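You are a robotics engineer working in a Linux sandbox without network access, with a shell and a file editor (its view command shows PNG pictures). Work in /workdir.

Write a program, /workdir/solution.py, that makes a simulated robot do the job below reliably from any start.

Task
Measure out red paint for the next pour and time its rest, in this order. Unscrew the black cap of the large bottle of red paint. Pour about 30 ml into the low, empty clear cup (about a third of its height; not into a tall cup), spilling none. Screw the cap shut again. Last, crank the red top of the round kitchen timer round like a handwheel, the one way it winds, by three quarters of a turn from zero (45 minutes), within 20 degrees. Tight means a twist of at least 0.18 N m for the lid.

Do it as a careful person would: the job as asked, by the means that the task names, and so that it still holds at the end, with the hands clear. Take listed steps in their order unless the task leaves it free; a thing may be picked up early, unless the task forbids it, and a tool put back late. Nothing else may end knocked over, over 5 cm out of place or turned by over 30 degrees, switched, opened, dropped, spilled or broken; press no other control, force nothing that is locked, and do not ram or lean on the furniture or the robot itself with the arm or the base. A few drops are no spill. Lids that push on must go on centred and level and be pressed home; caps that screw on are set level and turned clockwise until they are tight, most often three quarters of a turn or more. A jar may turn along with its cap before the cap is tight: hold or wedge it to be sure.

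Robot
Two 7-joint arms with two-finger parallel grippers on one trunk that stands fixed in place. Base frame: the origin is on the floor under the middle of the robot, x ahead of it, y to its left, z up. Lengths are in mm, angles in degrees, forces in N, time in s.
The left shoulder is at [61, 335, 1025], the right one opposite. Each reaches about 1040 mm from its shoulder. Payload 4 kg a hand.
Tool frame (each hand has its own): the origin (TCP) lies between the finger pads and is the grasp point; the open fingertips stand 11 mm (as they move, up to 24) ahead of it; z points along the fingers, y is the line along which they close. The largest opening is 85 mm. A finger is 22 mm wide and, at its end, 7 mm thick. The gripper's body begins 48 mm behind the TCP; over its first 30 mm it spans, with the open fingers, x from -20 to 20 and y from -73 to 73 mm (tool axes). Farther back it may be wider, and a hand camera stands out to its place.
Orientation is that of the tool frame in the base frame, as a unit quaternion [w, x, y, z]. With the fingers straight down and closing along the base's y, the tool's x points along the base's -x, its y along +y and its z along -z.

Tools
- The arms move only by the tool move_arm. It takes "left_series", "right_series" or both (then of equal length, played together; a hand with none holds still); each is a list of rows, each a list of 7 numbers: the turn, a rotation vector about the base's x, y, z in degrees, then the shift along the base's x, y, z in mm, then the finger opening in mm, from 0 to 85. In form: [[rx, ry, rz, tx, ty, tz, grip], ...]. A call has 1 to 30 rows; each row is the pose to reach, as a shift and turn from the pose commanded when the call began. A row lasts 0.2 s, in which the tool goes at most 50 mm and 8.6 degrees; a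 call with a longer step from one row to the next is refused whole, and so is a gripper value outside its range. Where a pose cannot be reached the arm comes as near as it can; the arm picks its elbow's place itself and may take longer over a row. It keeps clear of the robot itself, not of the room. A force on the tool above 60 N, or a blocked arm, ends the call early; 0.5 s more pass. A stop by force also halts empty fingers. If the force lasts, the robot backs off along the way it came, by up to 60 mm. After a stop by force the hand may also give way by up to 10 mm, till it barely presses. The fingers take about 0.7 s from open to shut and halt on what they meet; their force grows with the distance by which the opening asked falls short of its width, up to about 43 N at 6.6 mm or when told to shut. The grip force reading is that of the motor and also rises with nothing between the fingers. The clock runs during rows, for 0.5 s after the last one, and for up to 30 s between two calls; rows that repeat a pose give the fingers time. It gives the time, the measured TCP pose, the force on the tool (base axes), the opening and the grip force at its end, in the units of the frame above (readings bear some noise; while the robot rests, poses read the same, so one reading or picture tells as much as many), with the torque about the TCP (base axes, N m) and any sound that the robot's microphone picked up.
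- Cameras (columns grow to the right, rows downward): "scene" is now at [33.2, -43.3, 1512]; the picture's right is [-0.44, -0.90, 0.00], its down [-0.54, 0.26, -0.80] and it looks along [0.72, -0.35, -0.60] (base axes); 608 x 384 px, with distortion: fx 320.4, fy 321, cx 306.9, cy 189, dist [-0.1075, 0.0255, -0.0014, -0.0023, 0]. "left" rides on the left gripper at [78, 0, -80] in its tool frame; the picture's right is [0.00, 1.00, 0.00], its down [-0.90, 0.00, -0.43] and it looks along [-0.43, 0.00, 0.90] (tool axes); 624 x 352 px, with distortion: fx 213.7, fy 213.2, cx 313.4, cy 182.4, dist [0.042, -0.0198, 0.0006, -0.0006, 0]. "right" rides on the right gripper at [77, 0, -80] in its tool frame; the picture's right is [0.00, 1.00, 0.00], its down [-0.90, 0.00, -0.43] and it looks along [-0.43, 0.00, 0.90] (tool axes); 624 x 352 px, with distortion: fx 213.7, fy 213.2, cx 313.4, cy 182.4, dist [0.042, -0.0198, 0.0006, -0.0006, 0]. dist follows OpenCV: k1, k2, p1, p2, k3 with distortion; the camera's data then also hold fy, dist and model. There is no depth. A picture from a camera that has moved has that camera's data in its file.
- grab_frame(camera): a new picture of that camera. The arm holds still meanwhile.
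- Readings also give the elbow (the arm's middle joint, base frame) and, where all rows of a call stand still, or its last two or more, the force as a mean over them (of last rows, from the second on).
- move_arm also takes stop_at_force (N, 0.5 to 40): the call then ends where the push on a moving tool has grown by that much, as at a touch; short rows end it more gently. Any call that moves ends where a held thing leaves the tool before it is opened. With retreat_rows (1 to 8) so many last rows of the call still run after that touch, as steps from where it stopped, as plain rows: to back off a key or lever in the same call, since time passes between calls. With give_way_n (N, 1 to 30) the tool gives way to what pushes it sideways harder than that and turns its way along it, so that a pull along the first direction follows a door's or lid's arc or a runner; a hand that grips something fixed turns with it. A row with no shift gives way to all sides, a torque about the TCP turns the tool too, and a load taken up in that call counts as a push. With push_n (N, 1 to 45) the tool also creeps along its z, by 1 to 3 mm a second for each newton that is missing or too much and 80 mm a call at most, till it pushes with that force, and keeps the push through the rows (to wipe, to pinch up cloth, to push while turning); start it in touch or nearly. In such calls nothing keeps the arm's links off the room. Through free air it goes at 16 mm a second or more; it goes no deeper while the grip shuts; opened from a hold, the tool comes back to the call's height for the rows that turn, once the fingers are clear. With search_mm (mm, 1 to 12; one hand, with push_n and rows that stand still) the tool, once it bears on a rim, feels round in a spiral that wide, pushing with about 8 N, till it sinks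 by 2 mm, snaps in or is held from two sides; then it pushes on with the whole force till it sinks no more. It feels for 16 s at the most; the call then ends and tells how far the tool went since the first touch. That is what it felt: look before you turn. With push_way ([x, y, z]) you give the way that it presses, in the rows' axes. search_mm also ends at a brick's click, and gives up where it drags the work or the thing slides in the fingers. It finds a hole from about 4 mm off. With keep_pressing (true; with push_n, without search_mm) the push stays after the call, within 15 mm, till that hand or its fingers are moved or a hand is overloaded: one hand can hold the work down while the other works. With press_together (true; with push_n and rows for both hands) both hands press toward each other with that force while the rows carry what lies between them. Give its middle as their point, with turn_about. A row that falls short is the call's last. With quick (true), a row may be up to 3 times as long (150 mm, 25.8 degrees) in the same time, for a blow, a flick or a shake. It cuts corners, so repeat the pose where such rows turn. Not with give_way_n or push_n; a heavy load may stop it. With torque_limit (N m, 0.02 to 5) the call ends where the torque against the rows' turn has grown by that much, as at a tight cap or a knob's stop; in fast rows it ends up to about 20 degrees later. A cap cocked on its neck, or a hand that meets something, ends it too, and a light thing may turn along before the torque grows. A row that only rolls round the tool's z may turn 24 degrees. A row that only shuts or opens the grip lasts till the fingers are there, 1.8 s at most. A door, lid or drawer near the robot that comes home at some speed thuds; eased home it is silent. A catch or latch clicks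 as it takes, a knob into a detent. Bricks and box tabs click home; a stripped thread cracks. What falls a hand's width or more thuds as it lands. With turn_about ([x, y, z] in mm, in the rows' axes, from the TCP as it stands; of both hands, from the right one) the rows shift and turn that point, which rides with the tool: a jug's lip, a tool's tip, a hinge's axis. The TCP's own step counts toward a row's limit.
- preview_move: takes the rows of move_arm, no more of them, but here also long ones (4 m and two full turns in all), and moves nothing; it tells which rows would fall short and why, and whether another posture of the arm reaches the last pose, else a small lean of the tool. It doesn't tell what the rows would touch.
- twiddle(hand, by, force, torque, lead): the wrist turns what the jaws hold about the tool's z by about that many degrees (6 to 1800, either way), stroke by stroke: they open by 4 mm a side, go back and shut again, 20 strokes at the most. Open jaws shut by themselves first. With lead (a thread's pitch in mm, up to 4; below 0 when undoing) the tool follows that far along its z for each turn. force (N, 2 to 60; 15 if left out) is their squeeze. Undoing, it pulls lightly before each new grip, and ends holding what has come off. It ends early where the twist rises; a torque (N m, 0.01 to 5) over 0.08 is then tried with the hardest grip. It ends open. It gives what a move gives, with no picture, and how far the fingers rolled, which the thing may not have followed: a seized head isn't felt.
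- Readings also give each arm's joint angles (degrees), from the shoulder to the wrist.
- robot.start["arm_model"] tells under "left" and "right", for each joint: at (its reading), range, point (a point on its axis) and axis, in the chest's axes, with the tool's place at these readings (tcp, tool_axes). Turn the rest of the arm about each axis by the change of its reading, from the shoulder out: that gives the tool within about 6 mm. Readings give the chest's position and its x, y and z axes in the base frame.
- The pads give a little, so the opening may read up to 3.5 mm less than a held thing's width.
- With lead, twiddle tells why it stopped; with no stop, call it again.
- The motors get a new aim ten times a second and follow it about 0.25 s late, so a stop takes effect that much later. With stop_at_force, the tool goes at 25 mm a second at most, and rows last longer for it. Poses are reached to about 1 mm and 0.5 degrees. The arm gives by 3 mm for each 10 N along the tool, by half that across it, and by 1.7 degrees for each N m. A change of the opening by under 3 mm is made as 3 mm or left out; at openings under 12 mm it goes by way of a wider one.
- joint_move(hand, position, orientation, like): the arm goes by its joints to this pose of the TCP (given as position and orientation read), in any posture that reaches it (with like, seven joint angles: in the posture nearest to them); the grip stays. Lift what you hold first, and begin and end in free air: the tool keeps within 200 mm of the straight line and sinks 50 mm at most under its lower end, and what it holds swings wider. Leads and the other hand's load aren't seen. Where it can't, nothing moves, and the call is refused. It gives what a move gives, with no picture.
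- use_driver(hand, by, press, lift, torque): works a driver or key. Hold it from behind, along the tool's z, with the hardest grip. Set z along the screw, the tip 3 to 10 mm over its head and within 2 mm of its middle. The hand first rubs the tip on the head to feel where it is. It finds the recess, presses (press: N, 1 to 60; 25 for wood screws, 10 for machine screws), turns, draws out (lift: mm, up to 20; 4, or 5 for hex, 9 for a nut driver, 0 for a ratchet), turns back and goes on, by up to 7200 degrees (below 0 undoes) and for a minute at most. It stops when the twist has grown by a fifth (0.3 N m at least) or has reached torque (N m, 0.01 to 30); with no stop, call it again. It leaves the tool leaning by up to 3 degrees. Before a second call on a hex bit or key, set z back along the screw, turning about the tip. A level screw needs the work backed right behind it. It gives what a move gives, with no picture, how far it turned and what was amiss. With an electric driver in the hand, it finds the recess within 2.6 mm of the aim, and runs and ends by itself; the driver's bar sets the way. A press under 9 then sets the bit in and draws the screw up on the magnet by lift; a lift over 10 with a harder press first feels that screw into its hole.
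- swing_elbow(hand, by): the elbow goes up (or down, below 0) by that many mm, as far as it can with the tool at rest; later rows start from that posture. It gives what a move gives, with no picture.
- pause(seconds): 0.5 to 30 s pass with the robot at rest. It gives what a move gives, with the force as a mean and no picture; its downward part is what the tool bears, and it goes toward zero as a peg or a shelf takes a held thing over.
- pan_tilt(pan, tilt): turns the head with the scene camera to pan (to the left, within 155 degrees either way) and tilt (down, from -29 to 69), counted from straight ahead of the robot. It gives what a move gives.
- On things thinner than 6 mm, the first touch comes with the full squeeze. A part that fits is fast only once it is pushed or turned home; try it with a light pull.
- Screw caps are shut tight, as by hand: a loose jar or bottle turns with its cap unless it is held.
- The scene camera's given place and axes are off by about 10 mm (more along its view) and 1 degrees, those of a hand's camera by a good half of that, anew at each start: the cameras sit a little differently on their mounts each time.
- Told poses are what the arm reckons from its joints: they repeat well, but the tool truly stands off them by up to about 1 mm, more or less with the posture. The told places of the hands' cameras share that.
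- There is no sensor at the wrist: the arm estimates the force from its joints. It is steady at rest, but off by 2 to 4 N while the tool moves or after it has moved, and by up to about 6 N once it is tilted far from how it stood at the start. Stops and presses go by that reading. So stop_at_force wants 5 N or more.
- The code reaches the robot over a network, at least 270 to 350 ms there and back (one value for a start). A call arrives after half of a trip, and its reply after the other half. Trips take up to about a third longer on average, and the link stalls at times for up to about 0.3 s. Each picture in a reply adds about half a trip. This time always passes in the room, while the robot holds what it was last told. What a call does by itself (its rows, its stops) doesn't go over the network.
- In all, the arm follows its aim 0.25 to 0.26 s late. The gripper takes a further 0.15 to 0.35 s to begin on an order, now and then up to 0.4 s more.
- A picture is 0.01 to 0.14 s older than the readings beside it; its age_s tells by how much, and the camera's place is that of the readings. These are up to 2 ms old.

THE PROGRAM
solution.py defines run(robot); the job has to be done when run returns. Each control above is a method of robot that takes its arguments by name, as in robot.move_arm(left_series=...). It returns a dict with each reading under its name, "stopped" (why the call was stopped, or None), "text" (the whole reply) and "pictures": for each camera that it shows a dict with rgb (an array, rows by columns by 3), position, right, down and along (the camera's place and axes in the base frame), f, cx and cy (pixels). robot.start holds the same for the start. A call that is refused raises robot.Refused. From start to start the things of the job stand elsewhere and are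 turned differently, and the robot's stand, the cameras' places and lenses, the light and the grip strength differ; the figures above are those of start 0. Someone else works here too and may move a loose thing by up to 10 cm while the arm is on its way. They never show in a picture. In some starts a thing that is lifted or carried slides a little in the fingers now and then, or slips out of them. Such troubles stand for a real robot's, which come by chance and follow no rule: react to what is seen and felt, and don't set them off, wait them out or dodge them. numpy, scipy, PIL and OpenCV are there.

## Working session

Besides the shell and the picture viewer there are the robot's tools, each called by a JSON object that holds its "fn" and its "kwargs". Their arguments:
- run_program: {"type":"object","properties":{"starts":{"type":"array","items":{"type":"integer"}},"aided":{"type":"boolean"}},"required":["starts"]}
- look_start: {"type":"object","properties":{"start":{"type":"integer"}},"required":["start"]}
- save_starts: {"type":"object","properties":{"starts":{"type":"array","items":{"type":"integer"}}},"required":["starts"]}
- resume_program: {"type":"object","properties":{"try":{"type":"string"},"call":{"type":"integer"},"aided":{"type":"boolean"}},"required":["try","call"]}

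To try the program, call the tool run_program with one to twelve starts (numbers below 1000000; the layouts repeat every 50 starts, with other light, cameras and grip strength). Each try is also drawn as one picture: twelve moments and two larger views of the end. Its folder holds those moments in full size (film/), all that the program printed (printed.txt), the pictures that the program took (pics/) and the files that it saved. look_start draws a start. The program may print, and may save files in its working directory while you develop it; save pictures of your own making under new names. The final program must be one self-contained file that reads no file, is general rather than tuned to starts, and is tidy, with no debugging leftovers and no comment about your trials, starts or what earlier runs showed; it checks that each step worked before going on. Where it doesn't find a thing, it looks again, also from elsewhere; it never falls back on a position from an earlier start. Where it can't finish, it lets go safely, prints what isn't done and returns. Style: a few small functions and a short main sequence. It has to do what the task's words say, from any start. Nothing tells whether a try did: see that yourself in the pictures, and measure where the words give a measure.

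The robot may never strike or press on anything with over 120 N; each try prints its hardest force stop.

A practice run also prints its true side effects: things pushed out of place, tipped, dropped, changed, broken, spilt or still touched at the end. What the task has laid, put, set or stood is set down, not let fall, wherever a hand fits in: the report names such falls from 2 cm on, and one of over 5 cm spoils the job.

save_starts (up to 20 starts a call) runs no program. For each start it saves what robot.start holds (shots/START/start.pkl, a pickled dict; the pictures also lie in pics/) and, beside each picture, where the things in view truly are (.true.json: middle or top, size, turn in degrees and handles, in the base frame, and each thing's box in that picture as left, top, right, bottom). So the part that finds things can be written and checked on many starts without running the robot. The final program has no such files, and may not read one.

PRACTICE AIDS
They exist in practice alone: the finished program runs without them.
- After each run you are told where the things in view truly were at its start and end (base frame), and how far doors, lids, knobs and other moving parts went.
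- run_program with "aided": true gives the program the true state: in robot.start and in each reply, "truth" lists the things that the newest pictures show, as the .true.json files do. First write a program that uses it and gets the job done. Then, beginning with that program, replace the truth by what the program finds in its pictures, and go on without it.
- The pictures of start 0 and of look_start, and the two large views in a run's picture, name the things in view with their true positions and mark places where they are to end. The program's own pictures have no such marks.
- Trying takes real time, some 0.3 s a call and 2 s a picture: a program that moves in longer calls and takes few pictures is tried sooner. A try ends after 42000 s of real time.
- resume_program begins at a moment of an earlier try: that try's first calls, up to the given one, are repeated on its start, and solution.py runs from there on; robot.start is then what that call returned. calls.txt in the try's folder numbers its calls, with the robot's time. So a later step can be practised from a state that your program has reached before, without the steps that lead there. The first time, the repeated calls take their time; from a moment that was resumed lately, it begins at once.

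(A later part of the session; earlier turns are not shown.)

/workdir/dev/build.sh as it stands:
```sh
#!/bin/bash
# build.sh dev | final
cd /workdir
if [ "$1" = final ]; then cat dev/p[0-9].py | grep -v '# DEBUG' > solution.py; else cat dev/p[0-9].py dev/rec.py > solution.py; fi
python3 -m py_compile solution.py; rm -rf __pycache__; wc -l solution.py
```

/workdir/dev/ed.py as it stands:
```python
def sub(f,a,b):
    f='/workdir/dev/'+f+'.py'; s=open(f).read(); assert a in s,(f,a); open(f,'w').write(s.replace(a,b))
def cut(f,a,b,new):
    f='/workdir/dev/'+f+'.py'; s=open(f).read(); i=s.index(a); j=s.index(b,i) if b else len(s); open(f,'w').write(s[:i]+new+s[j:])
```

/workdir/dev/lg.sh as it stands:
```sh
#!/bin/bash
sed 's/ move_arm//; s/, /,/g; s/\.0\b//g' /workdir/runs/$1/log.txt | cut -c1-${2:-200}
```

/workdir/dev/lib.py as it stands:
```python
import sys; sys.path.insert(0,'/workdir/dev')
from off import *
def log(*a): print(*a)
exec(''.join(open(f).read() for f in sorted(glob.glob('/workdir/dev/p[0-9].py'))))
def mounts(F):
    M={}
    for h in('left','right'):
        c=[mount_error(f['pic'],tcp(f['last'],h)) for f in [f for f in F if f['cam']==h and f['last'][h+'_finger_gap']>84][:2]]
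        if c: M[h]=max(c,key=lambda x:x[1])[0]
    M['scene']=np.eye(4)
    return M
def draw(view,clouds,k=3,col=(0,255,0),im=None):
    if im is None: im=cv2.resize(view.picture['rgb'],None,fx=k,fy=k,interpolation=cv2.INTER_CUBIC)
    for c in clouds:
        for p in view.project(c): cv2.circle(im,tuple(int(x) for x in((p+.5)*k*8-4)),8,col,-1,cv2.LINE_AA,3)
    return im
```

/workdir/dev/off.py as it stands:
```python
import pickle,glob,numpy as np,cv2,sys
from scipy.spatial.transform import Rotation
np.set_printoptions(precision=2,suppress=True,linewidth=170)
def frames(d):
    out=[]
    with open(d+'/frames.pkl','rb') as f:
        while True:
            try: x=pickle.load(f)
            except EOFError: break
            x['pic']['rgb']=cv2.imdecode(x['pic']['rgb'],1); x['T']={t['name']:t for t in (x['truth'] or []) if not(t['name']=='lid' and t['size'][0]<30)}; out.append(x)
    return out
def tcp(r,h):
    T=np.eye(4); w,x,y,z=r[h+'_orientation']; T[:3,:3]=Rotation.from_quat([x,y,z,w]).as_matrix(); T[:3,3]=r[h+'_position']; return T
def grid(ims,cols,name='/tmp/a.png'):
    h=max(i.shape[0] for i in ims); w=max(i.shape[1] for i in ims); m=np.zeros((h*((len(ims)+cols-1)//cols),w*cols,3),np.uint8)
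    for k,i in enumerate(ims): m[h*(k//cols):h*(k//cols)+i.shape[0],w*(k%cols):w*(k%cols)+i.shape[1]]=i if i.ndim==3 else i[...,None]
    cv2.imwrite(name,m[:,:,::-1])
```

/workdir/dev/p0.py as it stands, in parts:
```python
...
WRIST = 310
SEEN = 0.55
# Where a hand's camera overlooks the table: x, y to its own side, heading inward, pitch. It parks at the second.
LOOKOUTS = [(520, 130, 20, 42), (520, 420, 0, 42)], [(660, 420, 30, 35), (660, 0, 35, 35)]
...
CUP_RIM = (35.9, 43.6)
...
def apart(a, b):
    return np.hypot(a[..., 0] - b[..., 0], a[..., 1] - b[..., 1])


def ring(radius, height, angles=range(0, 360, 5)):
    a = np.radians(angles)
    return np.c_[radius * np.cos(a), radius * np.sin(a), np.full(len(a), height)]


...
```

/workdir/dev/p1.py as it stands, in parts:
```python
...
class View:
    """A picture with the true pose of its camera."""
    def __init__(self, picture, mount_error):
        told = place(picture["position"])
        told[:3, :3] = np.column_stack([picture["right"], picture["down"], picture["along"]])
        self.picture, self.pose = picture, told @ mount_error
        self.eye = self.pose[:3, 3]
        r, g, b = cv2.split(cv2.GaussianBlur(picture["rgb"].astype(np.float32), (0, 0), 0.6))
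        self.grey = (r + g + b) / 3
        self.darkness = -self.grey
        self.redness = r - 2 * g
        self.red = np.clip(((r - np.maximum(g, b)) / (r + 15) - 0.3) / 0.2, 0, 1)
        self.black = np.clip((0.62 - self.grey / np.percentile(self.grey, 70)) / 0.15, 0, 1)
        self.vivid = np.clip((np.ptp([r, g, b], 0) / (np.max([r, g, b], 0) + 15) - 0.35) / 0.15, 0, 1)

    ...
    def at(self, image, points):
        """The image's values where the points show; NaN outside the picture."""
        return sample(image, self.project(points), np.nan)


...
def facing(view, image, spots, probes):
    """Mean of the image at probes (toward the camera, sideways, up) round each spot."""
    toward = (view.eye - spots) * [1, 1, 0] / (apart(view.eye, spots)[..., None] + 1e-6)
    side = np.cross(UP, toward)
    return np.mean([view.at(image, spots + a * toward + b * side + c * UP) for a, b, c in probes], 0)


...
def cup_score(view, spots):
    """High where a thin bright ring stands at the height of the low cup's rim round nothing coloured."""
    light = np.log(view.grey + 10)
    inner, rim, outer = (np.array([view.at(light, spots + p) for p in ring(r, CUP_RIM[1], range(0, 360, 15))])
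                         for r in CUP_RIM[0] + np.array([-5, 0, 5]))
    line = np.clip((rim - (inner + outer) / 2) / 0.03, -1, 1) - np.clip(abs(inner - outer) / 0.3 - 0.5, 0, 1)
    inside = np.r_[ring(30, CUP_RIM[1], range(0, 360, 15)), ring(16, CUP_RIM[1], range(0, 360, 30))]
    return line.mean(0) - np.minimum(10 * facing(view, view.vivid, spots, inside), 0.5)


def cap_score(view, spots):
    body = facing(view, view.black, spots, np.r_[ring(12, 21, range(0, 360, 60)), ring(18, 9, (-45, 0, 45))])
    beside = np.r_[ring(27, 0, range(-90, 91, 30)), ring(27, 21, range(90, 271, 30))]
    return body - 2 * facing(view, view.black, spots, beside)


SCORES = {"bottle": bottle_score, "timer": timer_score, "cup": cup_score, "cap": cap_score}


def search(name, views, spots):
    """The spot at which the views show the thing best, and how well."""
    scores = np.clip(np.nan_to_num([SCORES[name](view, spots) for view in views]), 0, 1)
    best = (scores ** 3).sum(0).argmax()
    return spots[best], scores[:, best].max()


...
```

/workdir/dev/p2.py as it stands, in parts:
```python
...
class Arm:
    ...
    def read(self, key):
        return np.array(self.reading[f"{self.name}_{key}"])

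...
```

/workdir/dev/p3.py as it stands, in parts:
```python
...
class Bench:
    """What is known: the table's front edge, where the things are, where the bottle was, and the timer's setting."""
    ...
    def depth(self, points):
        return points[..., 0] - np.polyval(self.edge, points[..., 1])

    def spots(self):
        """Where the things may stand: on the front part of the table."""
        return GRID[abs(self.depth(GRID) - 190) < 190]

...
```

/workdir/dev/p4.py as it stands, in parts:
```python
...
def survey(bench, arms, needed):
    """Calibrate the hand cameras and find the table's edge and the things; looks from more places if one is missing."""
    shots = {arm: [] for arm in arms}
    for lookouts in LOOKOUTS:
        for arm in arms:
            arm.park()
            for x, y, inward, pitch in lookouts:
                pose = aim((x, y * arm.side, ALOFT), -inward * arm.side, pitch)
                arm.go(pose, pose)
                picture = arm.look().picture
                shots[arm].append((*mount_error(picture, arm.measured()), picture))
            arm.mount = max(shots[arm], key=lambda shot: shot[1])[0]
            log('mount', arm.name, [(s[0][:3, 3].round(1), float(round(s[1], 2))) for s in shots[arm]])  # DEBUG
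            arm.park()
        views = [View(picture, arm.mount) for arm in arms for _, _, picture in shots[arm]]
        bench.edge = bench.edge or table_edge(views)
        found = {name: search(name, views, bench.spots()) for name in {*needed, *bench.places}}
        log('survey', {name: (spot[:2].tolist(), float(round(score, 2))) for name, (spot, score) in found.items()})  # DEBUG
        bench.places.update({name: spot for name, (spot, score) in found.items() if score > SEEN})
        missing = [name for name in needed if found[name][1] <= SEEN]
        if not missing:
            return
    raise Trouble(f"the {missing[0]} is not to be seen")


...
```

```bash
cd /workdir && dev/lg.sh 019_start2 190 | grep -v -E '^roll |dose|t[5-8][0-9] $' | sed -n 18,175p | sed 's/ T=\[[^]]*\]//'
```

```text
#17 t=50.4 open_bottle>present>hold_bottle>travel right p=[536.2,-425.1,1019.4] F=[1.1,0.4,-0.9] gap=85.1 J=[-79,14,-67,127,-13,1,31] 
#18 t=56.6 open_bottle>present>hold_bottle>travel joint_move right p=[640.9,136.7,1019.6] F=[0.8,0.7,-1.8] gap=85.1 J=[38,56,-36,89,-52,-83,49] 
#19 t=57.8 open_bottle>present>hold_bottle>travel right p=[641.1,136.6,985.8] F=[0.7,0,-1.8] gap=85.1 J=[38,60,-36,89,-50,-85,46] 
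locate bottle [790. 145.] 0.76 [787.3 145.4] 0.92
#21 t=60.3 open_bottle>present>hold_bottle right p=[713.3,141.6,860.7] F=[1.6,1,0.3] gap=85.1 J=[37,76,-30,75,-41,-78,42] 
locate bottle [792.5 145. ] 0.9 [787.3 145.2] 0.9
#23 t=62 open_bottle>present>hold_bottle right p=[728.3,141.4,859.3] F=[0,1.7,-0.6] gap=85.1 J=[37,76,-29,72,-41,-76,43] 
#24 t=64 open_bottle>present>hold_bottle>close_on_bottle right p=[787.7,145,851.6] F=[1.6,0.9,-1.7] gap=85.1 J=[35,80,-29,60,-39,-67,47] 
#25 t=66.5 open_bottle>present>hold_bottle>close_on_bottle>take>grip right p=[787.6,145.2,852.4] F=[1.6,0.7,-1.5] gap=49.5 J=[35,80,-29,60,-39,-67,47] 
#25   truth large p [787,145,854] y43 t0 ; lid [787,145,921] y43 t0 
#26 t=69.3 open_bottle>present>carry right p=[787,145,899.9] F=[1.4,0.2,-4.1] gap=49.5 J=[35,75,-29,63,-42,-67,50] 
#26   truth large p [787,145,901] y43 t0 ; lid [787,145,968] y43 t0 
in_hand cap 1 0.88 mid [786.6 144.7 901.4] cap [787.  144.6 968.4] lean [ 0.4 -0.1] slid [-0.6  0.2 -0.4]
#28 t=73.1 open_bottle>present>carry right p=[700.7,339.6,900.3] F=[1.6,-1.1,-4.4] gap=48.8 J=[32,76,-34,63,1,-38,32] 
#28   truth large p [700,339,899] y91 t2 ; lid [698,337,966] y91 t2 
#29   truth large p [699,339,898] y91 t2 ; lid [698,337,965] y91 t2 
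in_hand cap 1 0.82 mid [699.4 338.1 898.9] cap [698.1 336.4 965.8] lean [-1.1 -1.5] slid [-3.7  0.1 -1.5]
#30 t=74.8 open_bottle>present>carry right p=[700.5,339.7,900.3] F=[1.9,-1.2,-4.1] gap=48.8 J=[31,76,-34,63,2,-38,32] 
#30   truth large p [699,339,899] y91 t2 ; lid [698,337,966] y91 t2 
#31   truth large p [699,339,898] y91 t2 ; lid [697,338,965] y91 t2 
in_hand cap 1 0.84 mid [698.7 338.7 898.4] cap [697.3 336.9 965.3] lean [-1.1 -1.5] slid [-4.1 -0.6 -1.4]
#32 t=78.7 open_bottle>present>set_down right p=[700.3,340.4,855.8] F=[0.7,-1,-2.6] gap=48.8 J=[32,81,-34,61,5,-40,30] 
#32   truth large p [699,340,855] y91 t2 ; lid [698,338,922] y91 t2 
#33 t=80.4 open_bottle>present>set_down>grip right p=[700.4,340.4,855.1] F=[0.9,-0.9,-1.6] gap=70.4 J=[32,81,-34,61,6,-40,30] 
#33   truth large p [701,341,854] y91 t0 ; lid [702,341,921] y91 t0 
#34   truth lid [701,341,921] y91 t0 
in_hand cap 1 0.88 mid [700.7 340.4 854.4] cap [701.3 340.9 921.4] lean [0.5 0.4] slid [-2.6  0.2  0.6]
#35 t=82.1 open_bottle>present>close_on_bottle right p=[700.5,340.5,851.8] F=[0.4,-0.1,-0.8] gap=70.4 J=[32,82,-34,60,6,-40,30] 
#36 t=84.4 open_bottle>present>close_on_bottle>take>grip right p=[701,340.6,851.2] F=[0.7,0,-0.3] gap=48.8 J=[32,82,-34,60,6,-40,30] 
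#36   truth lid [702,341,921] y91 t0 
in_hand cap 1 0.8 mid [701.5 340.3 854.2] cap [701.9 340.4 921.2] lean [0.4 0.1] slid [1.  0.5 0. ]
#38 t=86.8 open_bottle>unscrew>travel left p=[535,425.5,1019.9] F=[-1.2,0.5,1.3] gap=60.5 J=[-79,14,-67,127,-29,1,47] 
#38   truth lid [701,341,921] y91 t0 
#39 t=92.6 open_bottle>unscrew>travel joint_move left p=[679.4,339.8,1019.5] F=[-1.3,1.5,1.3] gap=60.5 J=[6,47,20,41,-15,94,7] 
#39   truth lid [702,341,921] y91 t0 
#40 t=93.9 open_bottle>unscrew>travel left p=[701.8,340.9,962.7] F=[-0.2,1.5,1.6] gap=60.5 J=[5,52,20,42,-16,88,7] 
#40   truth lid [701,341,921] y91 t0 
#41 t=95.6 open_bottle>unscrew left p=[701.4,340.3,934.6] F=[0.1,1.1,1.2] gap=60.5 J=[6,52,19,46,-16,83,8] 
#41   truth lid [702,341,921] y91 t0 
#42 t=97.8 open_bottle>unscrew>take>grip left p=[701.5,340.6,934.9] F=[0.1,0.9,0.8] gap=36.1 J=[6,52,19,46,-15,83,8] 
#43 t=124.6 open_bottle>unscrew><genexpr>>twiddle twiddle left p=[701.5,341.3,943.9] F=[-0.1,0.2,1.3] gap=36.1 J=[14,55,45,46,-35,88,-163] fingers rolled: -360 / stroke
#43   truth lid [701,342,930] y91 t0 
#44 t=126 open_bottle>unscrew left p=[701.7,340.6,961.2] F=[1.1,0.9,1.4] gap=36.1 J=[13,54,45,44,-35,91,-164] 
#44   truth lid [701,341,947] y91 t0 
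#45 t=130 open_bottle>lay_cap left p=[716,478.8,814.1] F=[-1.4,2.3,1.8] gap=36.1 J=[0,65,41,47,-38,77,-151] 
#45   truth lid [715,479,800] y90 t0 
#46 t=132.1 open_bottle>lay_cap left p=[715.8,479.9,804.5] F=[-1.4,1.5,3.5] gap=36.1 J=[0,66,40,47,-38,76,-151] 
#46   truth lid [715,480,791] y91 t0 
#47 t=133.8 open_bottle>lay_cap>withdraw>grip left p=[715.5,480,802.8] F=[0.5,2.4,0.7] gap=61.2 J=[0,66,40,48,-38,76,-151] 
#47   truth lid [715,480,790] y91 t0 
#48 t=135.3 open_bottle>lay_cap>withdraw left p=[715,479.7,833.3] F=[0.6,1.3,1.1] gap=61.2 J=[0,64,41,46,-37,79,-152] 
#49 t=141.9 open_bottle>lay_cap>withdraw>park>travel left p=[666.5,469.1,1018.5] F=[-1.6,0.6,3.5] gap=85.1 J=[-7,47,19,41,-14,93,-10] 
#50 t=147.7 open_bottle>lay_cap>withdraw>park>travel joint_move left p=[535.6,426.1,1020.2] F=[1.5,0.4,0.1] gap=85.1 J=[-79,14,-67,127,-14,1,32] 
#51 t=149 open_bottle>lay_cap>withdraw>park>travel left p=[519.5,420.1,1019.7] F=[1,0,-0.2] gap=85.1 J=[-88,14,-75,130,-14,0,32] 
#51   truth large p [702,341,854] y91 t0 
#52   truth large p [701,341,854] y91 t0 
in_hand neck 1 0.81 mid [701.6 340.1 854.3] cap [701.9 340.7 921.3] lean [0.3 0.5] slid [ 1.1  0.8 -0.1]
#53 t=152.3 pour>carry right p=[700.8,340.1,899.4] F=[1.9,-0.8,-3.4] gap=48.8 J=[32,76,-33,63,2,-38,31] 
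#53   truth large p [701,341,902] y91 t0 
in_hand neck 1 0.85 mid [700.8 340.  902.6] cap [701.6 340.7 969.6] lean [0.6 0.6] slid [ 1.2  0.1 -0.2]
#55 t=157.7 pour>carry right p=[919.6,39.6,898.7] F=[1.4,-0.2,-3] gap=48.8 J=[5,78,-36,59,23,-29,18] 
#55   truth large p [920,40,901] y76 t0 
#56   truth large p [920,40,902] y76 t0 
in_hand neck 1 0.82 mid [919.9  39.5 902.3] cap [920.6  39.5 969.3] lean [0.6 0. ] slid [1.6 0.2 0. ]
#57 t=161.2 pour>carry right p=[849.2,-36.7,899.4] F=[1.4,-1.2,-2.1] gap=48.8 J=[-2,70,-33,84,15,-47,23] 
#57   truth large p [850,-36,902] y72 t0 
in_hand neck 1 0.81 mid [850.  -36.5 902.9] cap [850.  -36.7 969.9] lean [ 0.  -0.2] slid [1.6 0.2 0.6]
#59 t=162.9 pour>travel left p=[535.8,425.5,1019.6] F=[-1,-0.1,0.4] gap=85.1 J=[-80,15,-68,127,-13,1,32] 
#60 t=165.7 pour>travel joint_move left p=[682.1,194.9,1020.4] F=[1.3,0.7,2.3] gap=85.1 J=[-47,53,-69,97,-3,18,63] 
#61 t=167.7 pour>travel left p=[681,195.2,901.1] F=[0.9,0,1.8] gap=85.1 J=[-46,67,-65,102,3,6,70] 
locate cup [795.   47.5] 1 [793.9  48.4] 0.99
#63 t=173.9 pour right p=[842.3,-25.2,883.7] F=[1.8,-0.4,-2.6] gap=48.8 J=[14,66,-6,85,13,-54,63] 
in_hand neck 1 0.8 mid [841.8 -22.3 885.5] cap [809.2  27.8 915.8] lean [-27.9  42.8] slid [1.3 0.4 1. ]
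locate cup [795.  50.] 1 [793.9  48.5] 0.99
#66 t=177.1 pour right p=[842.6,-25.1,884.6] F=[1.7,-0.1,-3.1] gap=48.8 J=[14,66,-6,85,13,-54,63] 
in_hand neck 1 0.81 mid [841.8 -22.4 886.3] cap [809.3  27.8 916.6] lean [-27.8  42.9] slid [1.3 0.4 0.6]
poured 31.514575909067595
#108 t=219.4 pour right p=[848.9,-37.6,899.7] F=[1.4,0.7,-2.5] gap=48.8 J=[-2,70,-33,85,15,-47,23] 
#108   truth large p [849,-37,903] y72 t0 
#109 t=221.2 pour>park>travel left p=[681.3,194.8,1020.7] F=[0.7,1.4,1.2] gap=85.1 J=[-48,53,-69,97,-2,18,62] 
#109   truth large p [849,-37,902] y72 t0 
#110 t=224 pour>park>travel joint_move left p=[534.7,425.9,1019.9] F=[0,0.6,1.7] gap=85.1 J=[-80,15,-68,127,-19,1,38] 
#111 t=225.2 pour>park>travel left p=[520.2,420,1019.8] F=[1,0.8,2.6] gap=85.1 J=[-87,14,-75,130,-19,0,38] 
#112 t=226.7 close_bottle>present>carry right p=[848.8,-37.1,899.5] F=[1.1,-1,-2.1] gap=48.8 J=[-2,70,-33,85,15,-47,23] 
in_hand neck 1 0.8 mid [848.8 -37.2 902.5] cap [849.3 -37.5 969.5] lean [ 0.4 -0.2] slid [ 1.   0.1 -0.2]
#114 t=229.4 close_bottle>present>carry right p=[920,39.6,898.9] F=[1.4,-1.2,-2.5] gap=48.8 J=[5,78,-35,59,22,-30,18] 
#114   truth large p [920,40,902] y76 t0 
in_hand neck 1 0.81 mid [919.7  39.1 902.1] cap [920.4  39.4 969.1] lean [0.5 0.2] slid [ 1.1  0.3 -0.6]
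#116 t=234.7 close_bottle>present>carry right p=[701.6,339.8,899.5] F=[2.2,-1.6,-3.2] gap=48.8 J=[32,76,-33,63,1,-38,31] 
#116   truth large p [702,341,902] y91 t0 
#117   truth large p [701,341,902] y91 t0 
in_hand neck 1 0.84 mid [700.8 340.  901.9] cap [701.9 341.3 968.9] lean [0.9 1.1] slid [ 0.4 -0.7 -0.5]
#118 t=239.5 close_bottle>present>set_down right p=[701.1,340.6,851] F=[1.8,-0.3,1.5] gap=48.8 J=[33,82,-32,60,5,-40,29] 
#118   truth large p [701,341,854] y91 t0 
#119 t=242.6 close_bottle>present>set_down>grip right p=[700.8,340.7,852.1] F=[1.8,-0.6,-0.4] gap=70.4 J=[33,81,-32,60,5,-40,29] 
in_hand neck 1 0.81 mid [701.4 340.1 854.2] cap [701.8 340.7 921.2] lean [0.3 0.5] slid [ 0.1  0.9 -0.1]
#121 t=244.5 close_bottle>present>close_on_bottle right p=[701,340.7,851] F=[1.7,-0.6,-0.4] gap=70.4 J=[33,81,-32,60,5,-40,29] 
#122 t=246.7 close_bottle>present>close_on_bottle>take>grip right p=[701.4,339.5,851.1] F=[2,-0.8,-1.8] gap=48.8 J=[32,82,-32,60,6,-40,28] 
#122   truth large p [702,341,854] y91 t1 
#123   truth large p [702,341,855] y91 t1 
in_hand neck 1 0.83 mid [702.3 340.1 854.8] cap [702.8 339.7 921.8] lean [ 0.4 -0.3] slid [1.8 0.2 0.8]
#124 t=248.8 close_bottle>fetch_cap>travel left p=[535.7,425.8,1019.4] F=[-1.1,0.5,0.2] gap=60.1 J=[-80,15,-68,127,-19,1,38] 
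#124   truth large p [702,341,854] y91 t1 
#125 t=254.6 close_bottle>fetch_cap>travel joint_move left p=[665.7,468.8,1019.6] F=[0.8,2.3,0.5] gap=60.5 J=[-8,47,15,40,-11,94,5] 
#126 t=256.6 close_bottle>fetch_cap>travel left p=[714.9,480.6,863.8] F=[0.9,0.6,1.2] gap=60.1 J=[-9,60,14,42,-12,79,6] 
#126   truth large p [702,341,855] y91 t1 
#127   truth large p [702,341,854] y91 t1 
locate cap [712.5 477.5] 0.46 [714.9 480.5] 0.99
TROUBLE screw the cap shut the cap is no longer where it was
#128 t=258.7 let_go>withdraw>grip left p=[715,480.4,863.7] F=[1.2,1.3,1.9] gap=85.1 J=[-9,60,14,42,-12,79,6] 
#129 t=260.2 let_go>withdraw left p=[715.1,480.2,894] F=[-1.3,2.2,1.3] gap=85.1 J=[-9,59,14,39,-12,83,5] 
#130 t=261.9 let_go>withdraw>park>travel left p=[664.8,468.7,1019.9] F=[0.9,1.6,0.5] gap=85.1 J=[-8,47,16,41,-12,93,6] 
#131 t=267.7 let_go>withdraw>park>travel joint_move left p=[535.5,425.7,1020.1] F=[0.9,1.2,0.2] gap=85.1 J=[-80,14,-68,127,-16,1,34] 
#132 t=268.9 let_go>withdraw>park>travel left p=[520.2,419.9,1019.9] F=[0.8,0.3,1.6] gap=85.1 J=[-87,14,-75,130,-16,0,34] 
#133 t=270 let_go>set_down right p=[701.6,340.4,850.6] F=[-0.3,-0.4,0.9] gap=48.8 J=[32,82,-32,60,6,-40,28] 
#134 t=271.6 let_go>set_down>grip right p=[701.3,340.3,848.4] F=[0.3,0.2,-2.1] gap=70.4 J=[33,82,-32,60,6,-40,28] 
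#134   truth large p [702,342,854] y91 t0 
#135 t=273.1 let_go>withdraw>grip right p=[701.3,340.3,848.1] F=[0.5,0.2,-1.9] gap=85.1 J=[33,82,-32,60,6,-40,28] 
#136 t=275.1 let_go>withdraw right p=[653.7,290.2,856.3] F=[1.5,0,-2.3] gap=85.1 J=[29,76,-32,79,5,-52,29] 
#137 t=277 let_go>withdraw>park>travel right p=[653.4,289.8,1016.6] F=[0.8,-1.3,-2.4] gap=85.1 J=[28,58,-34,83,-6,-40,32] 
#138 t=282.9 let_go>withdraw>park>travel joint_move right p=[535.5,-425.9,1019.8] F=[1.1,0.1,-0.1] gap=85.1 J=[-80,15,-68,128,-11,0,29] 
#139 t=283.9 let_go>withdraw>park>travel right p=[519.9,-420,1020.2] F=[0,0.2,-0.3] gap=85.1 J=[-88,14,-76,130,-11,0,29] 
#140 t=287.4 survey right p=[519.5,-129.2,1020] F=[0,-0.7,-0.4] gap=85.1 J=[9,7,-20,127,-80,-8,76] 
#142 t=291.5 survey right p=[520,-421,1019.9] F=[1,0.4,-1.3] gap=85.1 J=[-87,14,-75,130,-12,0,31] 
mount right [(array([ 2.2,-1.1,-6.2]),0.92),(array([ 3.6,-1.1,-6.2]),0.98)]
#144 t=295.6 survey left p=[519.7,129.6,1019.6] F=[0.7,-0.2,1.8] gap=85.1 J=[10,7,-18,127,-83,-8,79] 
#146 t=299.7 survey left p=[519.9,420.2,1020] F=[-1.2,0,1.4] gap=85.1 J=[-88,14,-76,130,-15,1,33] 
mount left [(array([ 3.1, 2.6,-0.7]),0.92),(array([ 2.7, 3.1,-1.1]),0.94)]
survey {'bottle': ([705,345],1),'cup': ([887.5,437.5],0.49000000953674316),'timer': ([875,-215],1),'cap': ([717.5,480],1)}
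#148 t=304.5 close_bottle>present>hold_bottle>travel right p=[536.3,-425.9,1019.8] F=[0.8,0.1,-1.3] gap=85.1 J=[-79,14,-67,127,-12,1,30] 
#149 t=311.1 close_bottle>present>hold_bottle>travel joint_move right p=[602.6,237.4,1020.1] F=[2.2,-1.5,-0.6] gap=85.1 J=[45,46,-2,100,0,-49,1] 
#150 t=312.4 close_bottle>present>hold_bottle>travel right p=[602.9,237.2,985.6] F=[1.2,-0.5,-0.5] gap=85.1 J=[45,50,-1,100,1,-54,0] 
locate bottle [705. 345.] 0.84 [702.4 342.2] 0.9
#152 t=315.2 close_bottle>present>hold_bottle right p=[651.3,288.5,861.3] F=[1.7,-0.2,-1.2] gap=85.1 J=[46,70,-1,81,1,-54,0] 
locate bottle [705. 345.] 0.93 [702.9 341.7] 0.88
#154 t=317 close_bottle>present>hold_bottle right p=[662,298.5,859.1] F=[1.7,0,-1.1] gap=85.1 J=[46,71,-1,77,1,-51,0] 
#155 t=319.1 close_bottle>present>hold_bottle>close_on_bottle right p=[702.6,341.6,851.3] F=[1.9,-0.6,-1.5] gap=85.1 J=[46,77,-1,61,1,-40,0] 
#156 t=321.5 close_bottle>present>hold_bottle>close_on_bottle>take>grip right p=[702.6,341.5,852.5] F=[2.1,-0.1,-1.3] gap=48.8 J=[46,77,-1,61,1,-41,0] 
#156   truth large p [703,342,854] y91 t0 
in_hand neck 1 0.82 mid [703.3 341.2 854.3] cap [703.6 341.6 921.3] lean [0.3 0.3] slid [-0.2  0.7  0.3]
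#158 t=323.8 close_bottle>fetch_cap>travel left p=[535.6,425.8,1020.1] F=[-1.1,0.3,0.5] gap=60.1 J=[-80,15,-68,127,-14,1,33] 
#159 t=329.6 close_bottle>fetch_cap>travel joint_move left p=[665.5,468.1,1019.8] F=[-1.1,0.7,1.4] gap=60.1 J=[-8,47,15,40,-11,94,5] 
#160 t=331.4 close_bottle>fetch_cap>travel left p=[717.1,480.1,864.4] F=[-1,1.1,1.2] gap=60.1 J=[-9,60,14,41,-12,80,6] 
locate cap [712.5 482.5] 0.5 [715.2 480.1] 0.99
TROUBLE screw the cap shut the cap is no longer where it was
#162 t=333.9 let_go>withdraw>grip left p=[717,480.1,864.2] F=[-1,1.4,1.1] gap=85.1 J=[-9,60,14,41,-12,80,6] 
#163 t=335.4 let_go>withdraw left p=[717.6,480.1,894.1] F=[0.6,2.4,0.3] gap=85.1 J=[-9,60,14,37,-12,84,5] 
#164 t=337.1 let_go>withdraw>park>travel left p=[665.3,468.1,1020.7] F=[-0.1,2,1.2] gap=85.1 J=[-8,47,14,41,-10,93,5] 
#165 t=342.8 let_go>withdraw>park>travel joint_move left p=[535.4,426.1,1019.7] F=[0.2,1.8,1.2] gap=85.1 J=[-80,15,-68,127,-18,0,36] 
#166 t=343.9 let_go>withdraw>park>travel left p=[520.5,420,1020.2] F=[0.4,1.4,0.8] gap=85.1 J=[-88,14,-75,130,-18,0,36] 
#167 t=345.1 let_go>set_down right p=[702.6,341.6,852.5] F=[1.6,-0.3,-0.1] gap=48.8 J=[46,77,-1,61,1,-41,0] 
#168 t=346.6 let_go>set_down>grip right p=[702.4,341.6,851.2] F=[1.6,-1.2,-2] gap=70.4 J=[46,77,-1,61,1,-41,0] 
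#169 t=348.3 let_go>withdraw>grip right p=[702.4,341.7,851.6] F=[1.7,-1,-2.1] gap=85.1 J=[46,77,-1,61,1,-41,0] 
#170 t=350.2 let_go>withdraw right p=[655.4,291.1,860] F=[1.4,-0.5,-1.2] gap=85.1 J=[45,70,-1,80,1,-53,1] 
#171 t=352.2 let_go>withdraw>park>travel right p=[655.3,291.9,1017.7] F=[2.1,-0.8,-1.8] gap=85.1 J=[46,53,-1,83,1,-39,0] 
#172 t=358.8 let_go>withdraw>park>travel joint_move right p=[535.2,-425.6,1019.8] F=[1.4,-0.2,-0.4] gap=85.1 J=[-80,15,-68,127,-4,1,22] 
#173 t=359.9 let_go>withdraw>park>travel right p=[519.9,-420.1,1020.2] F=[0.9,0.8,-0.2] gap=85.1 J=[-88,14,-76,129,-4,1,23] 
#174 t=363.5 survey right p=[520,-130.3,1019.8] F=[1.9,-0.2,0] gap=85.1 J=[22,6,-5,127,-74,-5,70] 
```

```bash
cd /workdir && cat > /tmp/t.py <<'EOF'
exec(open('dev/lib.py').read())
F=frames('runs/019_start2'); M=mounts(F); ims=[]
for n in (127,146):
    f=[f for f in F if f['n']==n][0]; v=View(f['pic'],M[f['cam']]); ims+=[f['pic']['rgb'],(v.black*255).astype(np.uint8)]
    print(np.percentile(v.grey,70), v.at(v.grey,np.array([715,480,780])+np.r_[ring(12,21,range(0,360,60)),ring(18,9,range(0,360,60)),ring(30,0,range(0,360,60))]))
grid(ims,2)
EOF
python3 /tmp/t.py
```

```text
177.2841 [116.28 104.69 107.82 102.17 111.61 125.25  38.44  49.26  94.82 103.79 117.88 111.71 158.09 152.05 158.21 116.63 152.88 175.09]Traceback (most recent call last):
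  File "/tmp/t.py", line 4, in <module>
    f=[f for f in F if f['n']==n][0]; v=View(f['pic'],M[f['cam']]); ims+=[f['pic']['rgb'],(v.black*255).astype(np.uint8)]
      ~~~~~~~~~~~~~~~~~~~~~~~~~~~^^^
IndexError: list index out of range
```

View /tmp/a.png

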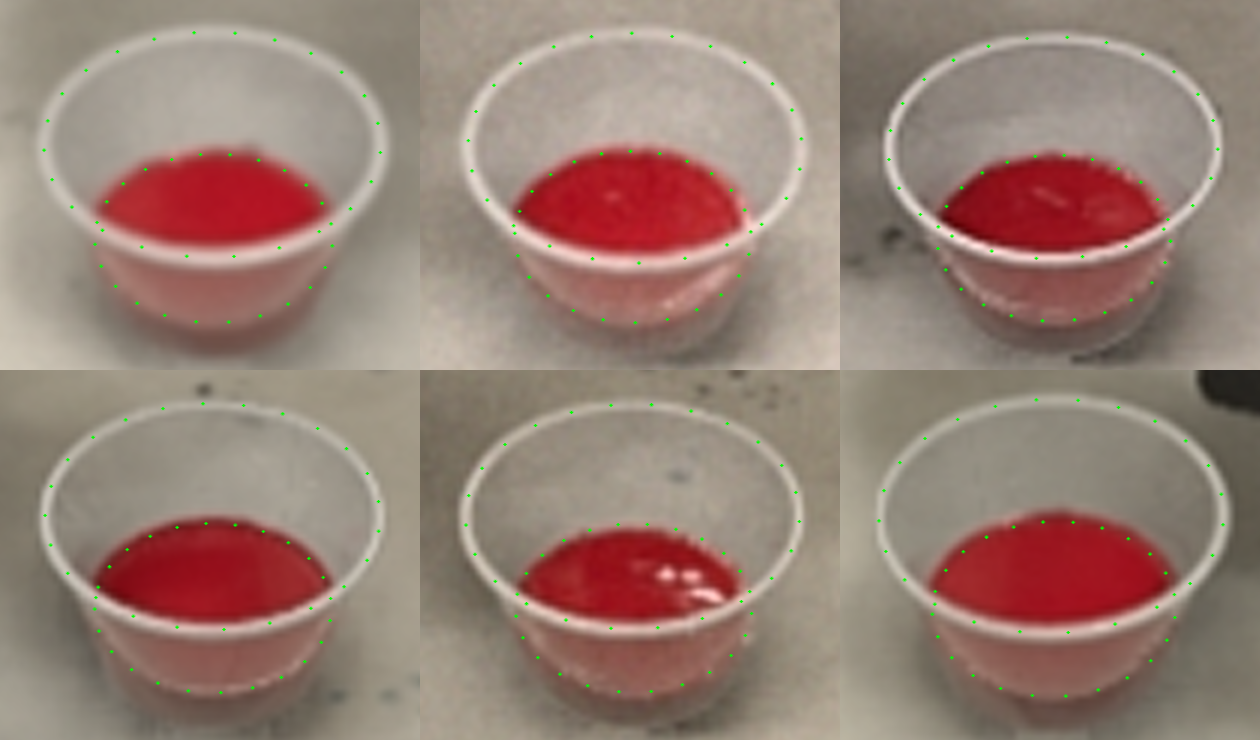

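```bash
cd /workdir && sed -i 's/(127,146)/(127,147)/' /tmp/t.py && python3 /tmp/t.py
```

```text
177.2841 [116.28 104.69 107.82 102.17 111.61 125.25  38.44  49.26  94.82 103.79 117.88 111.71 158.09 152.05 158.21 116.63 152.88 175.09]
174.11133 [ 75.47  73.63  70.61  68.58  68.84  72.35  75.45  72.45  82.62  48.05  87.47 125.06 101.08 152.84 171.06 164.52 164.97 173.55]
```

View /tmp/a.png

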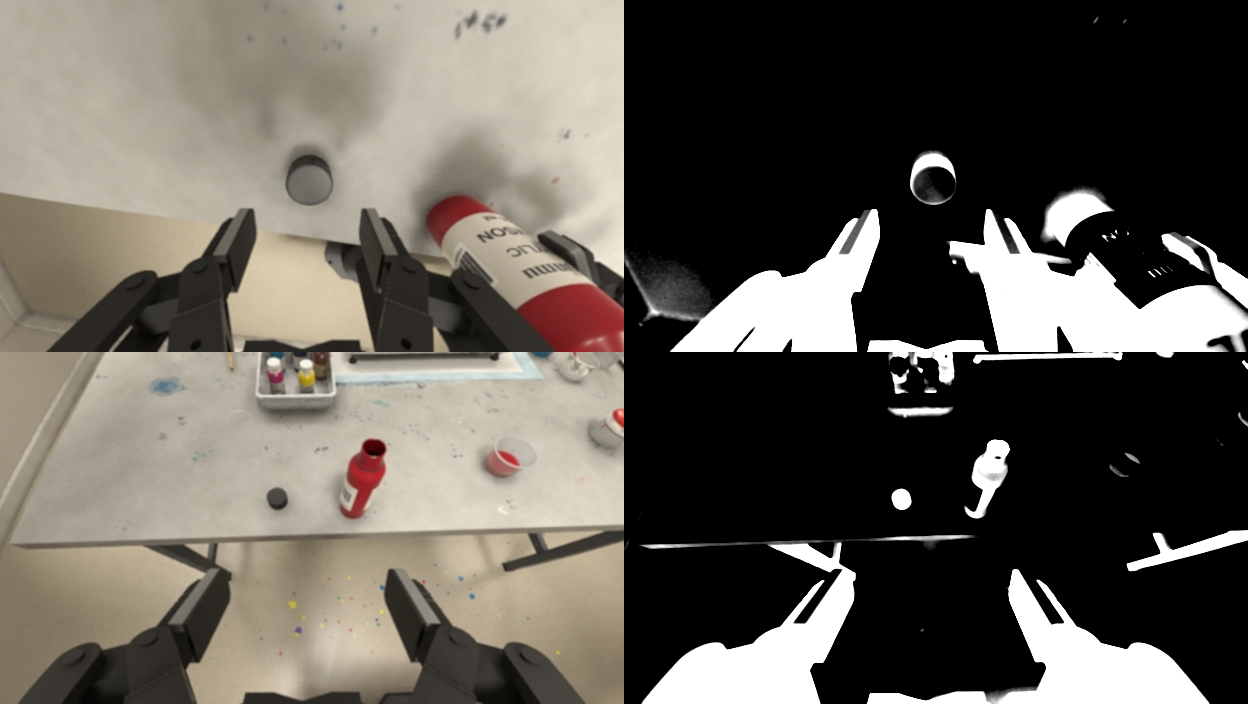

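```bash
cd /workdir && cat > /tmp/t.py <<'EOF'
exec(open('dev/lib.py').read())
import json
def cup2(view, spots):
    light = np.log(view.grey + 10)
    inner, rim, outer = (np.array([view.at(light, spots + p) for p in ring(r, CUP_RIM[1], range(0, 360, 15))])
                         for r in CUP_RIM[0] + np.array([-5, 0, 5]))
    line = np.clip((rim - (inner + outer) / 2) / 0.03, -1, 1) - np.clip(abs(inner - outer) / 0.3 - 0.5, 0, 1)
    inside = np.r_[ring(30, CUP_RIM[1], range(120, 241, 15)), ring(20, CUP_RIM[1], range(150, 211, 30))]
    return line.mean(0) - np.minimum(5 * facing(view, view.vivid, spots, inside), 0.5)
def ev(views,cup,edge):
    b=Bench(); b.edge=edge; S=b.spots(); o=[]
    for fn in (cup_score,cup2):
        SCORES['cup']=fn
        near=apart(S,cup)<20
        a=search('cup',views,S[near]); c=search('cup',views,S[~near]); w=search('cup',views,S)
        o.append(f"{a[1]:.2f} / {c[1]:.2f} d{b.depth(c[0]):.0f} {'ok' if apart(w[0],cup)<20 else 'BAD'}")
    return '  |  '.join(o)
L=pickle.load(open('dev/lay.pkl','rb'))
for d in sorted(glob.glob('runs/01[89]_*'))+glob.glob('runs/013*'):
    F=frames(d); M=mounts(F); s=int(d.split('start')[1]); e,P=L[s]
    V=[View(f['pic'],M[f['cam']]) for f in F if f['who'].startswith('survey') and 'look' in f['who']]
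    for k in range(0,min(len(V),8),4): print(d,k,ev(V[k:k+4],P['cup'],e))
for s in range(30):
    d=pickle.load(open(f'shots/{s}/start.pkl','rb')); e,P=L[s]
    V=[View(d['pictures']['scene'],np.eye(4))]
    print(s,ev(V,P['cup'],e))
EOF
python3 /tmp/t.py; grep -n 'roll \|poured' runs/019_start2/log.txt | tr '\n' ' '
```

```text
runs/018_start2 0 0.89 / 0.50 d293 ok  |  0.89 / 0.57 d360 ok
runs/018_start3 0 0.90 / 0.60 d324 ok  |  0.90 / 0.60 d324 ok
runs/018_start4 0 0.96 / 0.56 d328 ok  |  0.96 / 0.56 d328 ok
runs/018_start5 0 0.96 / 0.50 d238 ok  |  0.96 / 0.50 d238 ok
runs/018_start6 0 0.94 / 0.62 d322 ok  |  0.94 / 0.62 d322 ok
runs/018_start7 0 0.99 / 0.50 d234 ok  |  0.99 / 0.50 d234 ok
runs/019_start2 0 0.96 / 0.54 d295 ok  |  0.96 / 0.56 d360 ok
runs/019_start2 4 0.37 / 0.49 d239 BAD  |  0.82 / 0.54 d358 ok
runs/013_start1 0 0.99 / 0.59 d330 ok  |  0.99 / 0.59 d330 ok
0 0.56 / 0.64 d62 BAD  |  0.56 / 0.64 d62 BAD
1 0.20 / 0.51 d165 BAD  |  0.20 / 0.51 d165 BAD
2 0.94 / 0.58 d126 ok  |  0.94 / 0.58 d126 ok
3 0.80 / 0.55 d356 ok  |  0.80 / 0.55 d356 ok
4 0.50 / 0.49 d360 ok  |  0.50 / 0.49 d360 ok
5 0.39 / 0.50 d117 BAD  |  0.39 / 0.54 d379 BAD
6 0.17 / 0.57 d142 BAD  |  0.17 / 0.57 d142 BAD
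7 0.78 / 0.57 d207 ok  |  0.78 / 0.57 d207 ok
8 0.19 / 0.42 d222 BAD  |  0.19 / 0.42 d222 BAD
9 0.39 / 0.51 d199 BAD  |  0.39 / 0.51 d199 BAD
10 0.99 / 0.47 d345 ok  |  0.99 / 0.47 d345 ok
11 0.40 / 0.47 d232 BAD  |  0.40 / 0.47 d232 BAD
12 0.12 / 0.51 d280 BAD  |  0.12 / 0.51 d280 BAD
13 0.48 / 0.49 d248 BAD  |  0.48 / 0.49 d248 BAD
14 0.50 / 0.53 d371 BAD  |  0.50 / 0.55 d7 BAD
15 0.31 / 0.58 d319 BAD  |  0.31 / 0.58 d319 BAD
16 0.47 / 0.54 d99 BAD  |  0.47 / 0.54 d99 BAD
17 0.26 / 0.51 d213 BAD  |  0.26 / 0.51 d213 BAD
18 0.23 / 0.47 d305 BAD  |  0.23 / 0.47 d305 BAD
19 0.92 / 0.54 d146 ok  |  0.92 / 0.54 d146 ok
20 0.55 / 0.53 d151 ok  |  0.55 / 0.53 d151 ok
21 0.29 / 0.48 d138 BAD  |  0.29 / 0.48 d138 BAD
22 0.26 / 0.64 d46 BAD  |  0.26 / 0.64 d46 BAD
23 0.74 / 0.54 d315 ok  |  0.74 / 0.54 d315 ok
24 0.78 / 0.48 d203 ok  |  0.78 / 0.48 d203 ok
25 0.33 / 0.58 d306 BAD  |  0.33 / 0.58 d306 BAD
26 0.39 / 0.52 d363 BAD  |  0.39 / 0.52 d363 BAD
27 0.71 / 0.59 d378 ok  |  0.71 / 0.59 d378 ok
28 0.53 / 0.49 d275 ok  |  0.53 / 0.51 d264 ok
29 0.45 / 0.48 d268 BAD  |  0.45 / 0.48 d268 BAD
99:roll 66 ml 0.0 103:roll 68 ml 0.0 106:roll 70 ml 0.0 110:roll 72 ml 0.0 113:roll 74 ml 0.0 116:roll 76 ml 0.0 119:roll 78 ml 0.0 123:roll 80 ml 0.0 126:roll 81 ml 0.0 129:roll 82 ml 0.0 133:roll 83 ml 0.0 137:roll 84 ml 0.0 140:roll 85 ml 0.0 144:roll 86 ml 0.0 147:roll 87 ml 0.0 151:roll 88 ml 10.1 152:roll 88 ml 16.9 153:roll 88 ml 20.8 154:roll 88 ml 23.5 155:roll 88 ml 27.2 160:poured 31.514575909067595 
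```

```bash
cd /workdir && cat > /tmp/e.py <<'EOF'
import sys; sys.path.insert(0,'/workdir/dev')
from ed import *
sub('p1','''"""High where a thin bright ring stands at the height of the low cup's rim round nothing coloured."""''','''"""High where a thin bright ring stands at the height of the low cup's rim over a clear wall."""''')
sub('p1','''    inside = np.r_[ring(30, CUP_RIM[1], range(0, 360, 15)), ring(16, CUP_RIM[1], range(0, 360, 30))]
    return line.mean(0) - np.minimum(10 * facing(view, view.vivid, spots, inside), 0.5)''','''    far_wall = np.r_[ring(30, CUP_RIM[1], range(120, 241, 15)), ring(20, CUP_RIM[1], range(150, 211, 30))]
    return line.mean(0) - np.minimum(5 * facing(view, view.vivid, spots, far_wall), 0.5)''')
cut('p1','def cap_score(','SCORES =','''def cap_score(view, spots):
    wall = facing(view, view.black, spots, np.vstack([ring(18, z, range(-60, 61, 20)) for z in (7, 14)]))
    top = facing(view, view.black, spots, ring(12, 21, range(0, 360, 60)))
    beside = facing(view, view.black, spots, np.r_[ring(28, 0, range(-90, 91, 30)), ring(28, 21, range(90, 271, 30))])
    return 0.8 * wall + 0.2 * top - 1.5 * beside


''')
sub('p1','/ 0.15, 0, 1)\n        self.vivid','/ 0.15, 0, 1 - self.red)\n        self.vivid')
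sub('p0','SEEN = 0.55','SURE, SEEN = 0.72, 0.55')
sub('p4','for lookouts in LOOKOUTS:','for lookouts, least in zip(LOOKOUTS, (SURE, SEEN)):')
sub('p4','if score > SEEN})','if score > (least if name in needed else SURE)})')
sub('p4','found[name][1] <= SEEN','found[name][1] <= least')
EOF
python3 /tmp/e.py; cat > /tmp/t.py <<'EOF'
exec(open('dev/lib.py').read())
L=pickle.load(open('dev/lay.pkl','rb'))
for d in sorted(glob.glob('runs/01[89]_*'))+glob.glob('runs/013*'):
    F=frames(d); M=mounts(F); s=int(d.split('start')[1]); e,P=L[s]
    b=Bench(); b.edge=e; S=b.spots(); near=apart(S,np.array([715,480,0]))<25
    V=[View(f['pic'],M[f['cam']]) for f in F if f['who'].startswith('survey') and 'look' in f['who']]
    for k in range(0,min(len(V),8),4):
        a=search('cap',V[k:k+4],S[near]); c=search('cap',V[k:k+4],S[~near]); print(d,k,a,c,b.depth(c[0]))
    for f in [f for f in F if 'fetch_cap>locate' in f['who']][:3]: print(search('cap',[View(f['pic'],M[f['cam']])],S[near]))
EOF
python3 /tmp/t.py; dev/build.sh dev
```

```text
runs/018_start2 0 (array([692.5, 470. , 780. ]), np.float32(0.0)) (array([945.,   0., 780.]), np.float32(0.7093766)) 283.0
runs/018_start3 0 (array([695. , 477.5, 780. ]), np.float32(0.23770154)) (array([980. , 322.5, 780. ]), np.float32(0.58083045)) 300.26250000000005
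runs/018_start4 0 (array([692.5, 470. , 780. ]), np.float32(0.0)) (array([965. , 287.5, 780. ]), np.float32(0.6732464)) 317.5
runs/018_start5 0 (array([692.5, 470. , 780. ]), np.float32(0.0)) (array([955., 515., 780.]), np.float32(0.73116136)) 300.475
runs/018_start6 0 (array([692.5, 477.5, 780. ]), np.float32(0.058417737)) (array([ 970., -170.,  780.]), np.float32(0.7407633)) 346.15
runs/018_start7 0 (array([692.5, 470. , 780. ]), np.float32(0.0)) (array([940., 395., 780.]), np.float32(0.5229127)) 293.525
runs/019_start2 0 (array([692.5, 470. , 780. ]), np.float32(0.0)) (array([950. ,   2.5, 780. ]), np.float32(0.7004604)) 288.07500000000005
runs/019_start2 4 (array([717.5, 482.5, 780. ]), np.float32(1.0)) (array([947.5, 487.5, 780. ]), np.float32(0.55445594)) 300.125
(array([712.5, 480. , 780. ]), np.float32(0.8270568))
(array([712.5, 480. , 780. ]), np.float32(0.8272404))
(array([712.5, 480. , 780. ]), np.float32(0.81659013))
runs/013_start1 0 (array([692.5, 470. , 780. ]), np.float32(0.0)) (array([942.5, 300. , 780. ]), np.float32(0.63385105)) 302.5
967 solution.py
```

{"fn": "run_program", "kwargs": {"starts": [1,2,6,7], "aided": true}}

```text
start 1: the program ran to its end; ended at 474 s after 221 calls; force stops 0; side effects: none; picture: runs/020_start1/film.png
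truly, at the start (base frame, mm): large paint bottle middle [833.0, 279.0, 854.0], turned -167.0 degrees; clean paint cup middle [720.0, 4.0, 802.0], turned 22.0 degrees; dial middle [796.0, -336.0, 828.0], turned to 0.0 degrees (shut 0.0, open 355.0)
truly, at the end (base frame, mm): large paint bottle middle [839.0, 281.0, 854.0], turned -169.0 degrees; clean paint cup middle [720.0, 4.0, 802.0], turned 22.0 degrees; dial middle [798.0, -337.0, 828.0], turned to 267.3 degrees (shut 0.0, open 355.0); lid middle [839.0, 281.0, 921.0], turned -74.0 degrees; kitchen timer middle [798.0, -337.0, 797.0], turned -46.0 degrees
truly, parts that move: dial turns from 0 (shut) to 355 (open) degrees: 0 at the start, 0 to 269.3 on the way, 267.3 at the end
The cup holds about 31 ml.

start 2: the program ran to its end; ended at 463 s after 210 calls; force stops 0; side effects: none; picture: runs/020_start2/film.png
truly, at the start (base frame, mm): large paint bottle middle [787.0, 146.0, 854.0], turned 43.0 degrees; clean paint cup middle [793.0, 48.0, 802.0], turned -71.0 degrees; dial middle [874.0, -216.0, 828.0], turned to 0.0 degrees (shut 0.0, open 355.0); lid middle [787.0, 146.0, 921.0], turned 43.0 degrees
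truly, at the end (base frame, mm): large paint bottle middle [792.0, 145.0, 854.0], turned 38.0 degrees; clean paint cup middle [793.0, 48.0, 802.0], turned -71.0 degrees; dial middle [892.0, -213.0, 828.0], turned to 263.0 degrees (shut 0.0, open 355.0); lid middle [792.0, 145.0, 921.0], turned 117.0 degrees
truly, parts that move: dial turns from 0 (shut) to 355 (open) degrees: 0 at the start, 0 to 264.7 on the way, 263 at the end
The cup holds about 31 ml.

start 6: the program ran to its end; ended at 457 s after 214 calls; force stops 0; side effects: none; picture: runs/020_start6/film.png
truly, at the start (base frame, mm): large paint bottle middle [809.0, 35.0, 854.0], turned -171.0 degrees; clean paint cup middle [800.0, -67.0, 802.0], turned -53.0 degrees; dial middle [665.0, -268.0, 828.0], turned to 0.0 degrees (shut 0.0, open 355.0); kitchen timer middle [665.0, -268.0, 797.0], turned -134.0 degrees; lid middle [809.0, 35.0, 921.0], turned -171.0 degrees
truly, at the end (base frame, mm): large paint bottle middle [812.0, 36.0, 854.0], turned -166.0 degrees; clean paint cup middle [800.0, -67.0, 802.0], turned -53.0 degrees; dial middle [672.0, -275.0, 828.0], turned to 266.5 degrees (shut 0.0, open 355.0); kitchen timer middle [672.0, -275.0, 797.0], turned -139.0 degrees
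truly, parts that move: dial turns from 0 (shut) to 355 (open) degrees: 0 at the start, 0 to 269.3 on the way, 266.5 at the end
The cup holds about 29 ml.

start 7: the program ran to its end; ended at 441 s after 213 calls; force stops 0; side effects: none; picture: runs/020_start7/film.png
truly, at the start (base frame, mm): large paint bottle middle [778.0, 213.0, 854.0], turned 73.0 degrees; clean paint cup middle [767.0, 74.0, 802.0], turned -167.0 degrees; dial middle [812.0, -353.0, 828.0], turned to 0.0 degrees (shut 0.0, open 355.0)
truly, at the end (base frame, mm): large paint bottle middle [781.0, 213.0, 854.0], turned 74.0 degrees; clean paint cup middle [767.0, 74.0, 802.0], turned -167.0 degrees; dial middle [814.0, -354.0, 828.0], turned to 273.6 degrees (shut 0.0, open 355.0); lid middle [781.0, 213.0, 921.0], turned 148.0 degrees; kitchen timer middle [814.0, -354.0, 797.0], turned 9.0 degrees
truly, parts that move: dial turns from 0 (shut) to 355 (open) degrees: 0 at the start, 0 to 275.2 on the way, 273.6 at the end
The cup holds about 32 ml.
```

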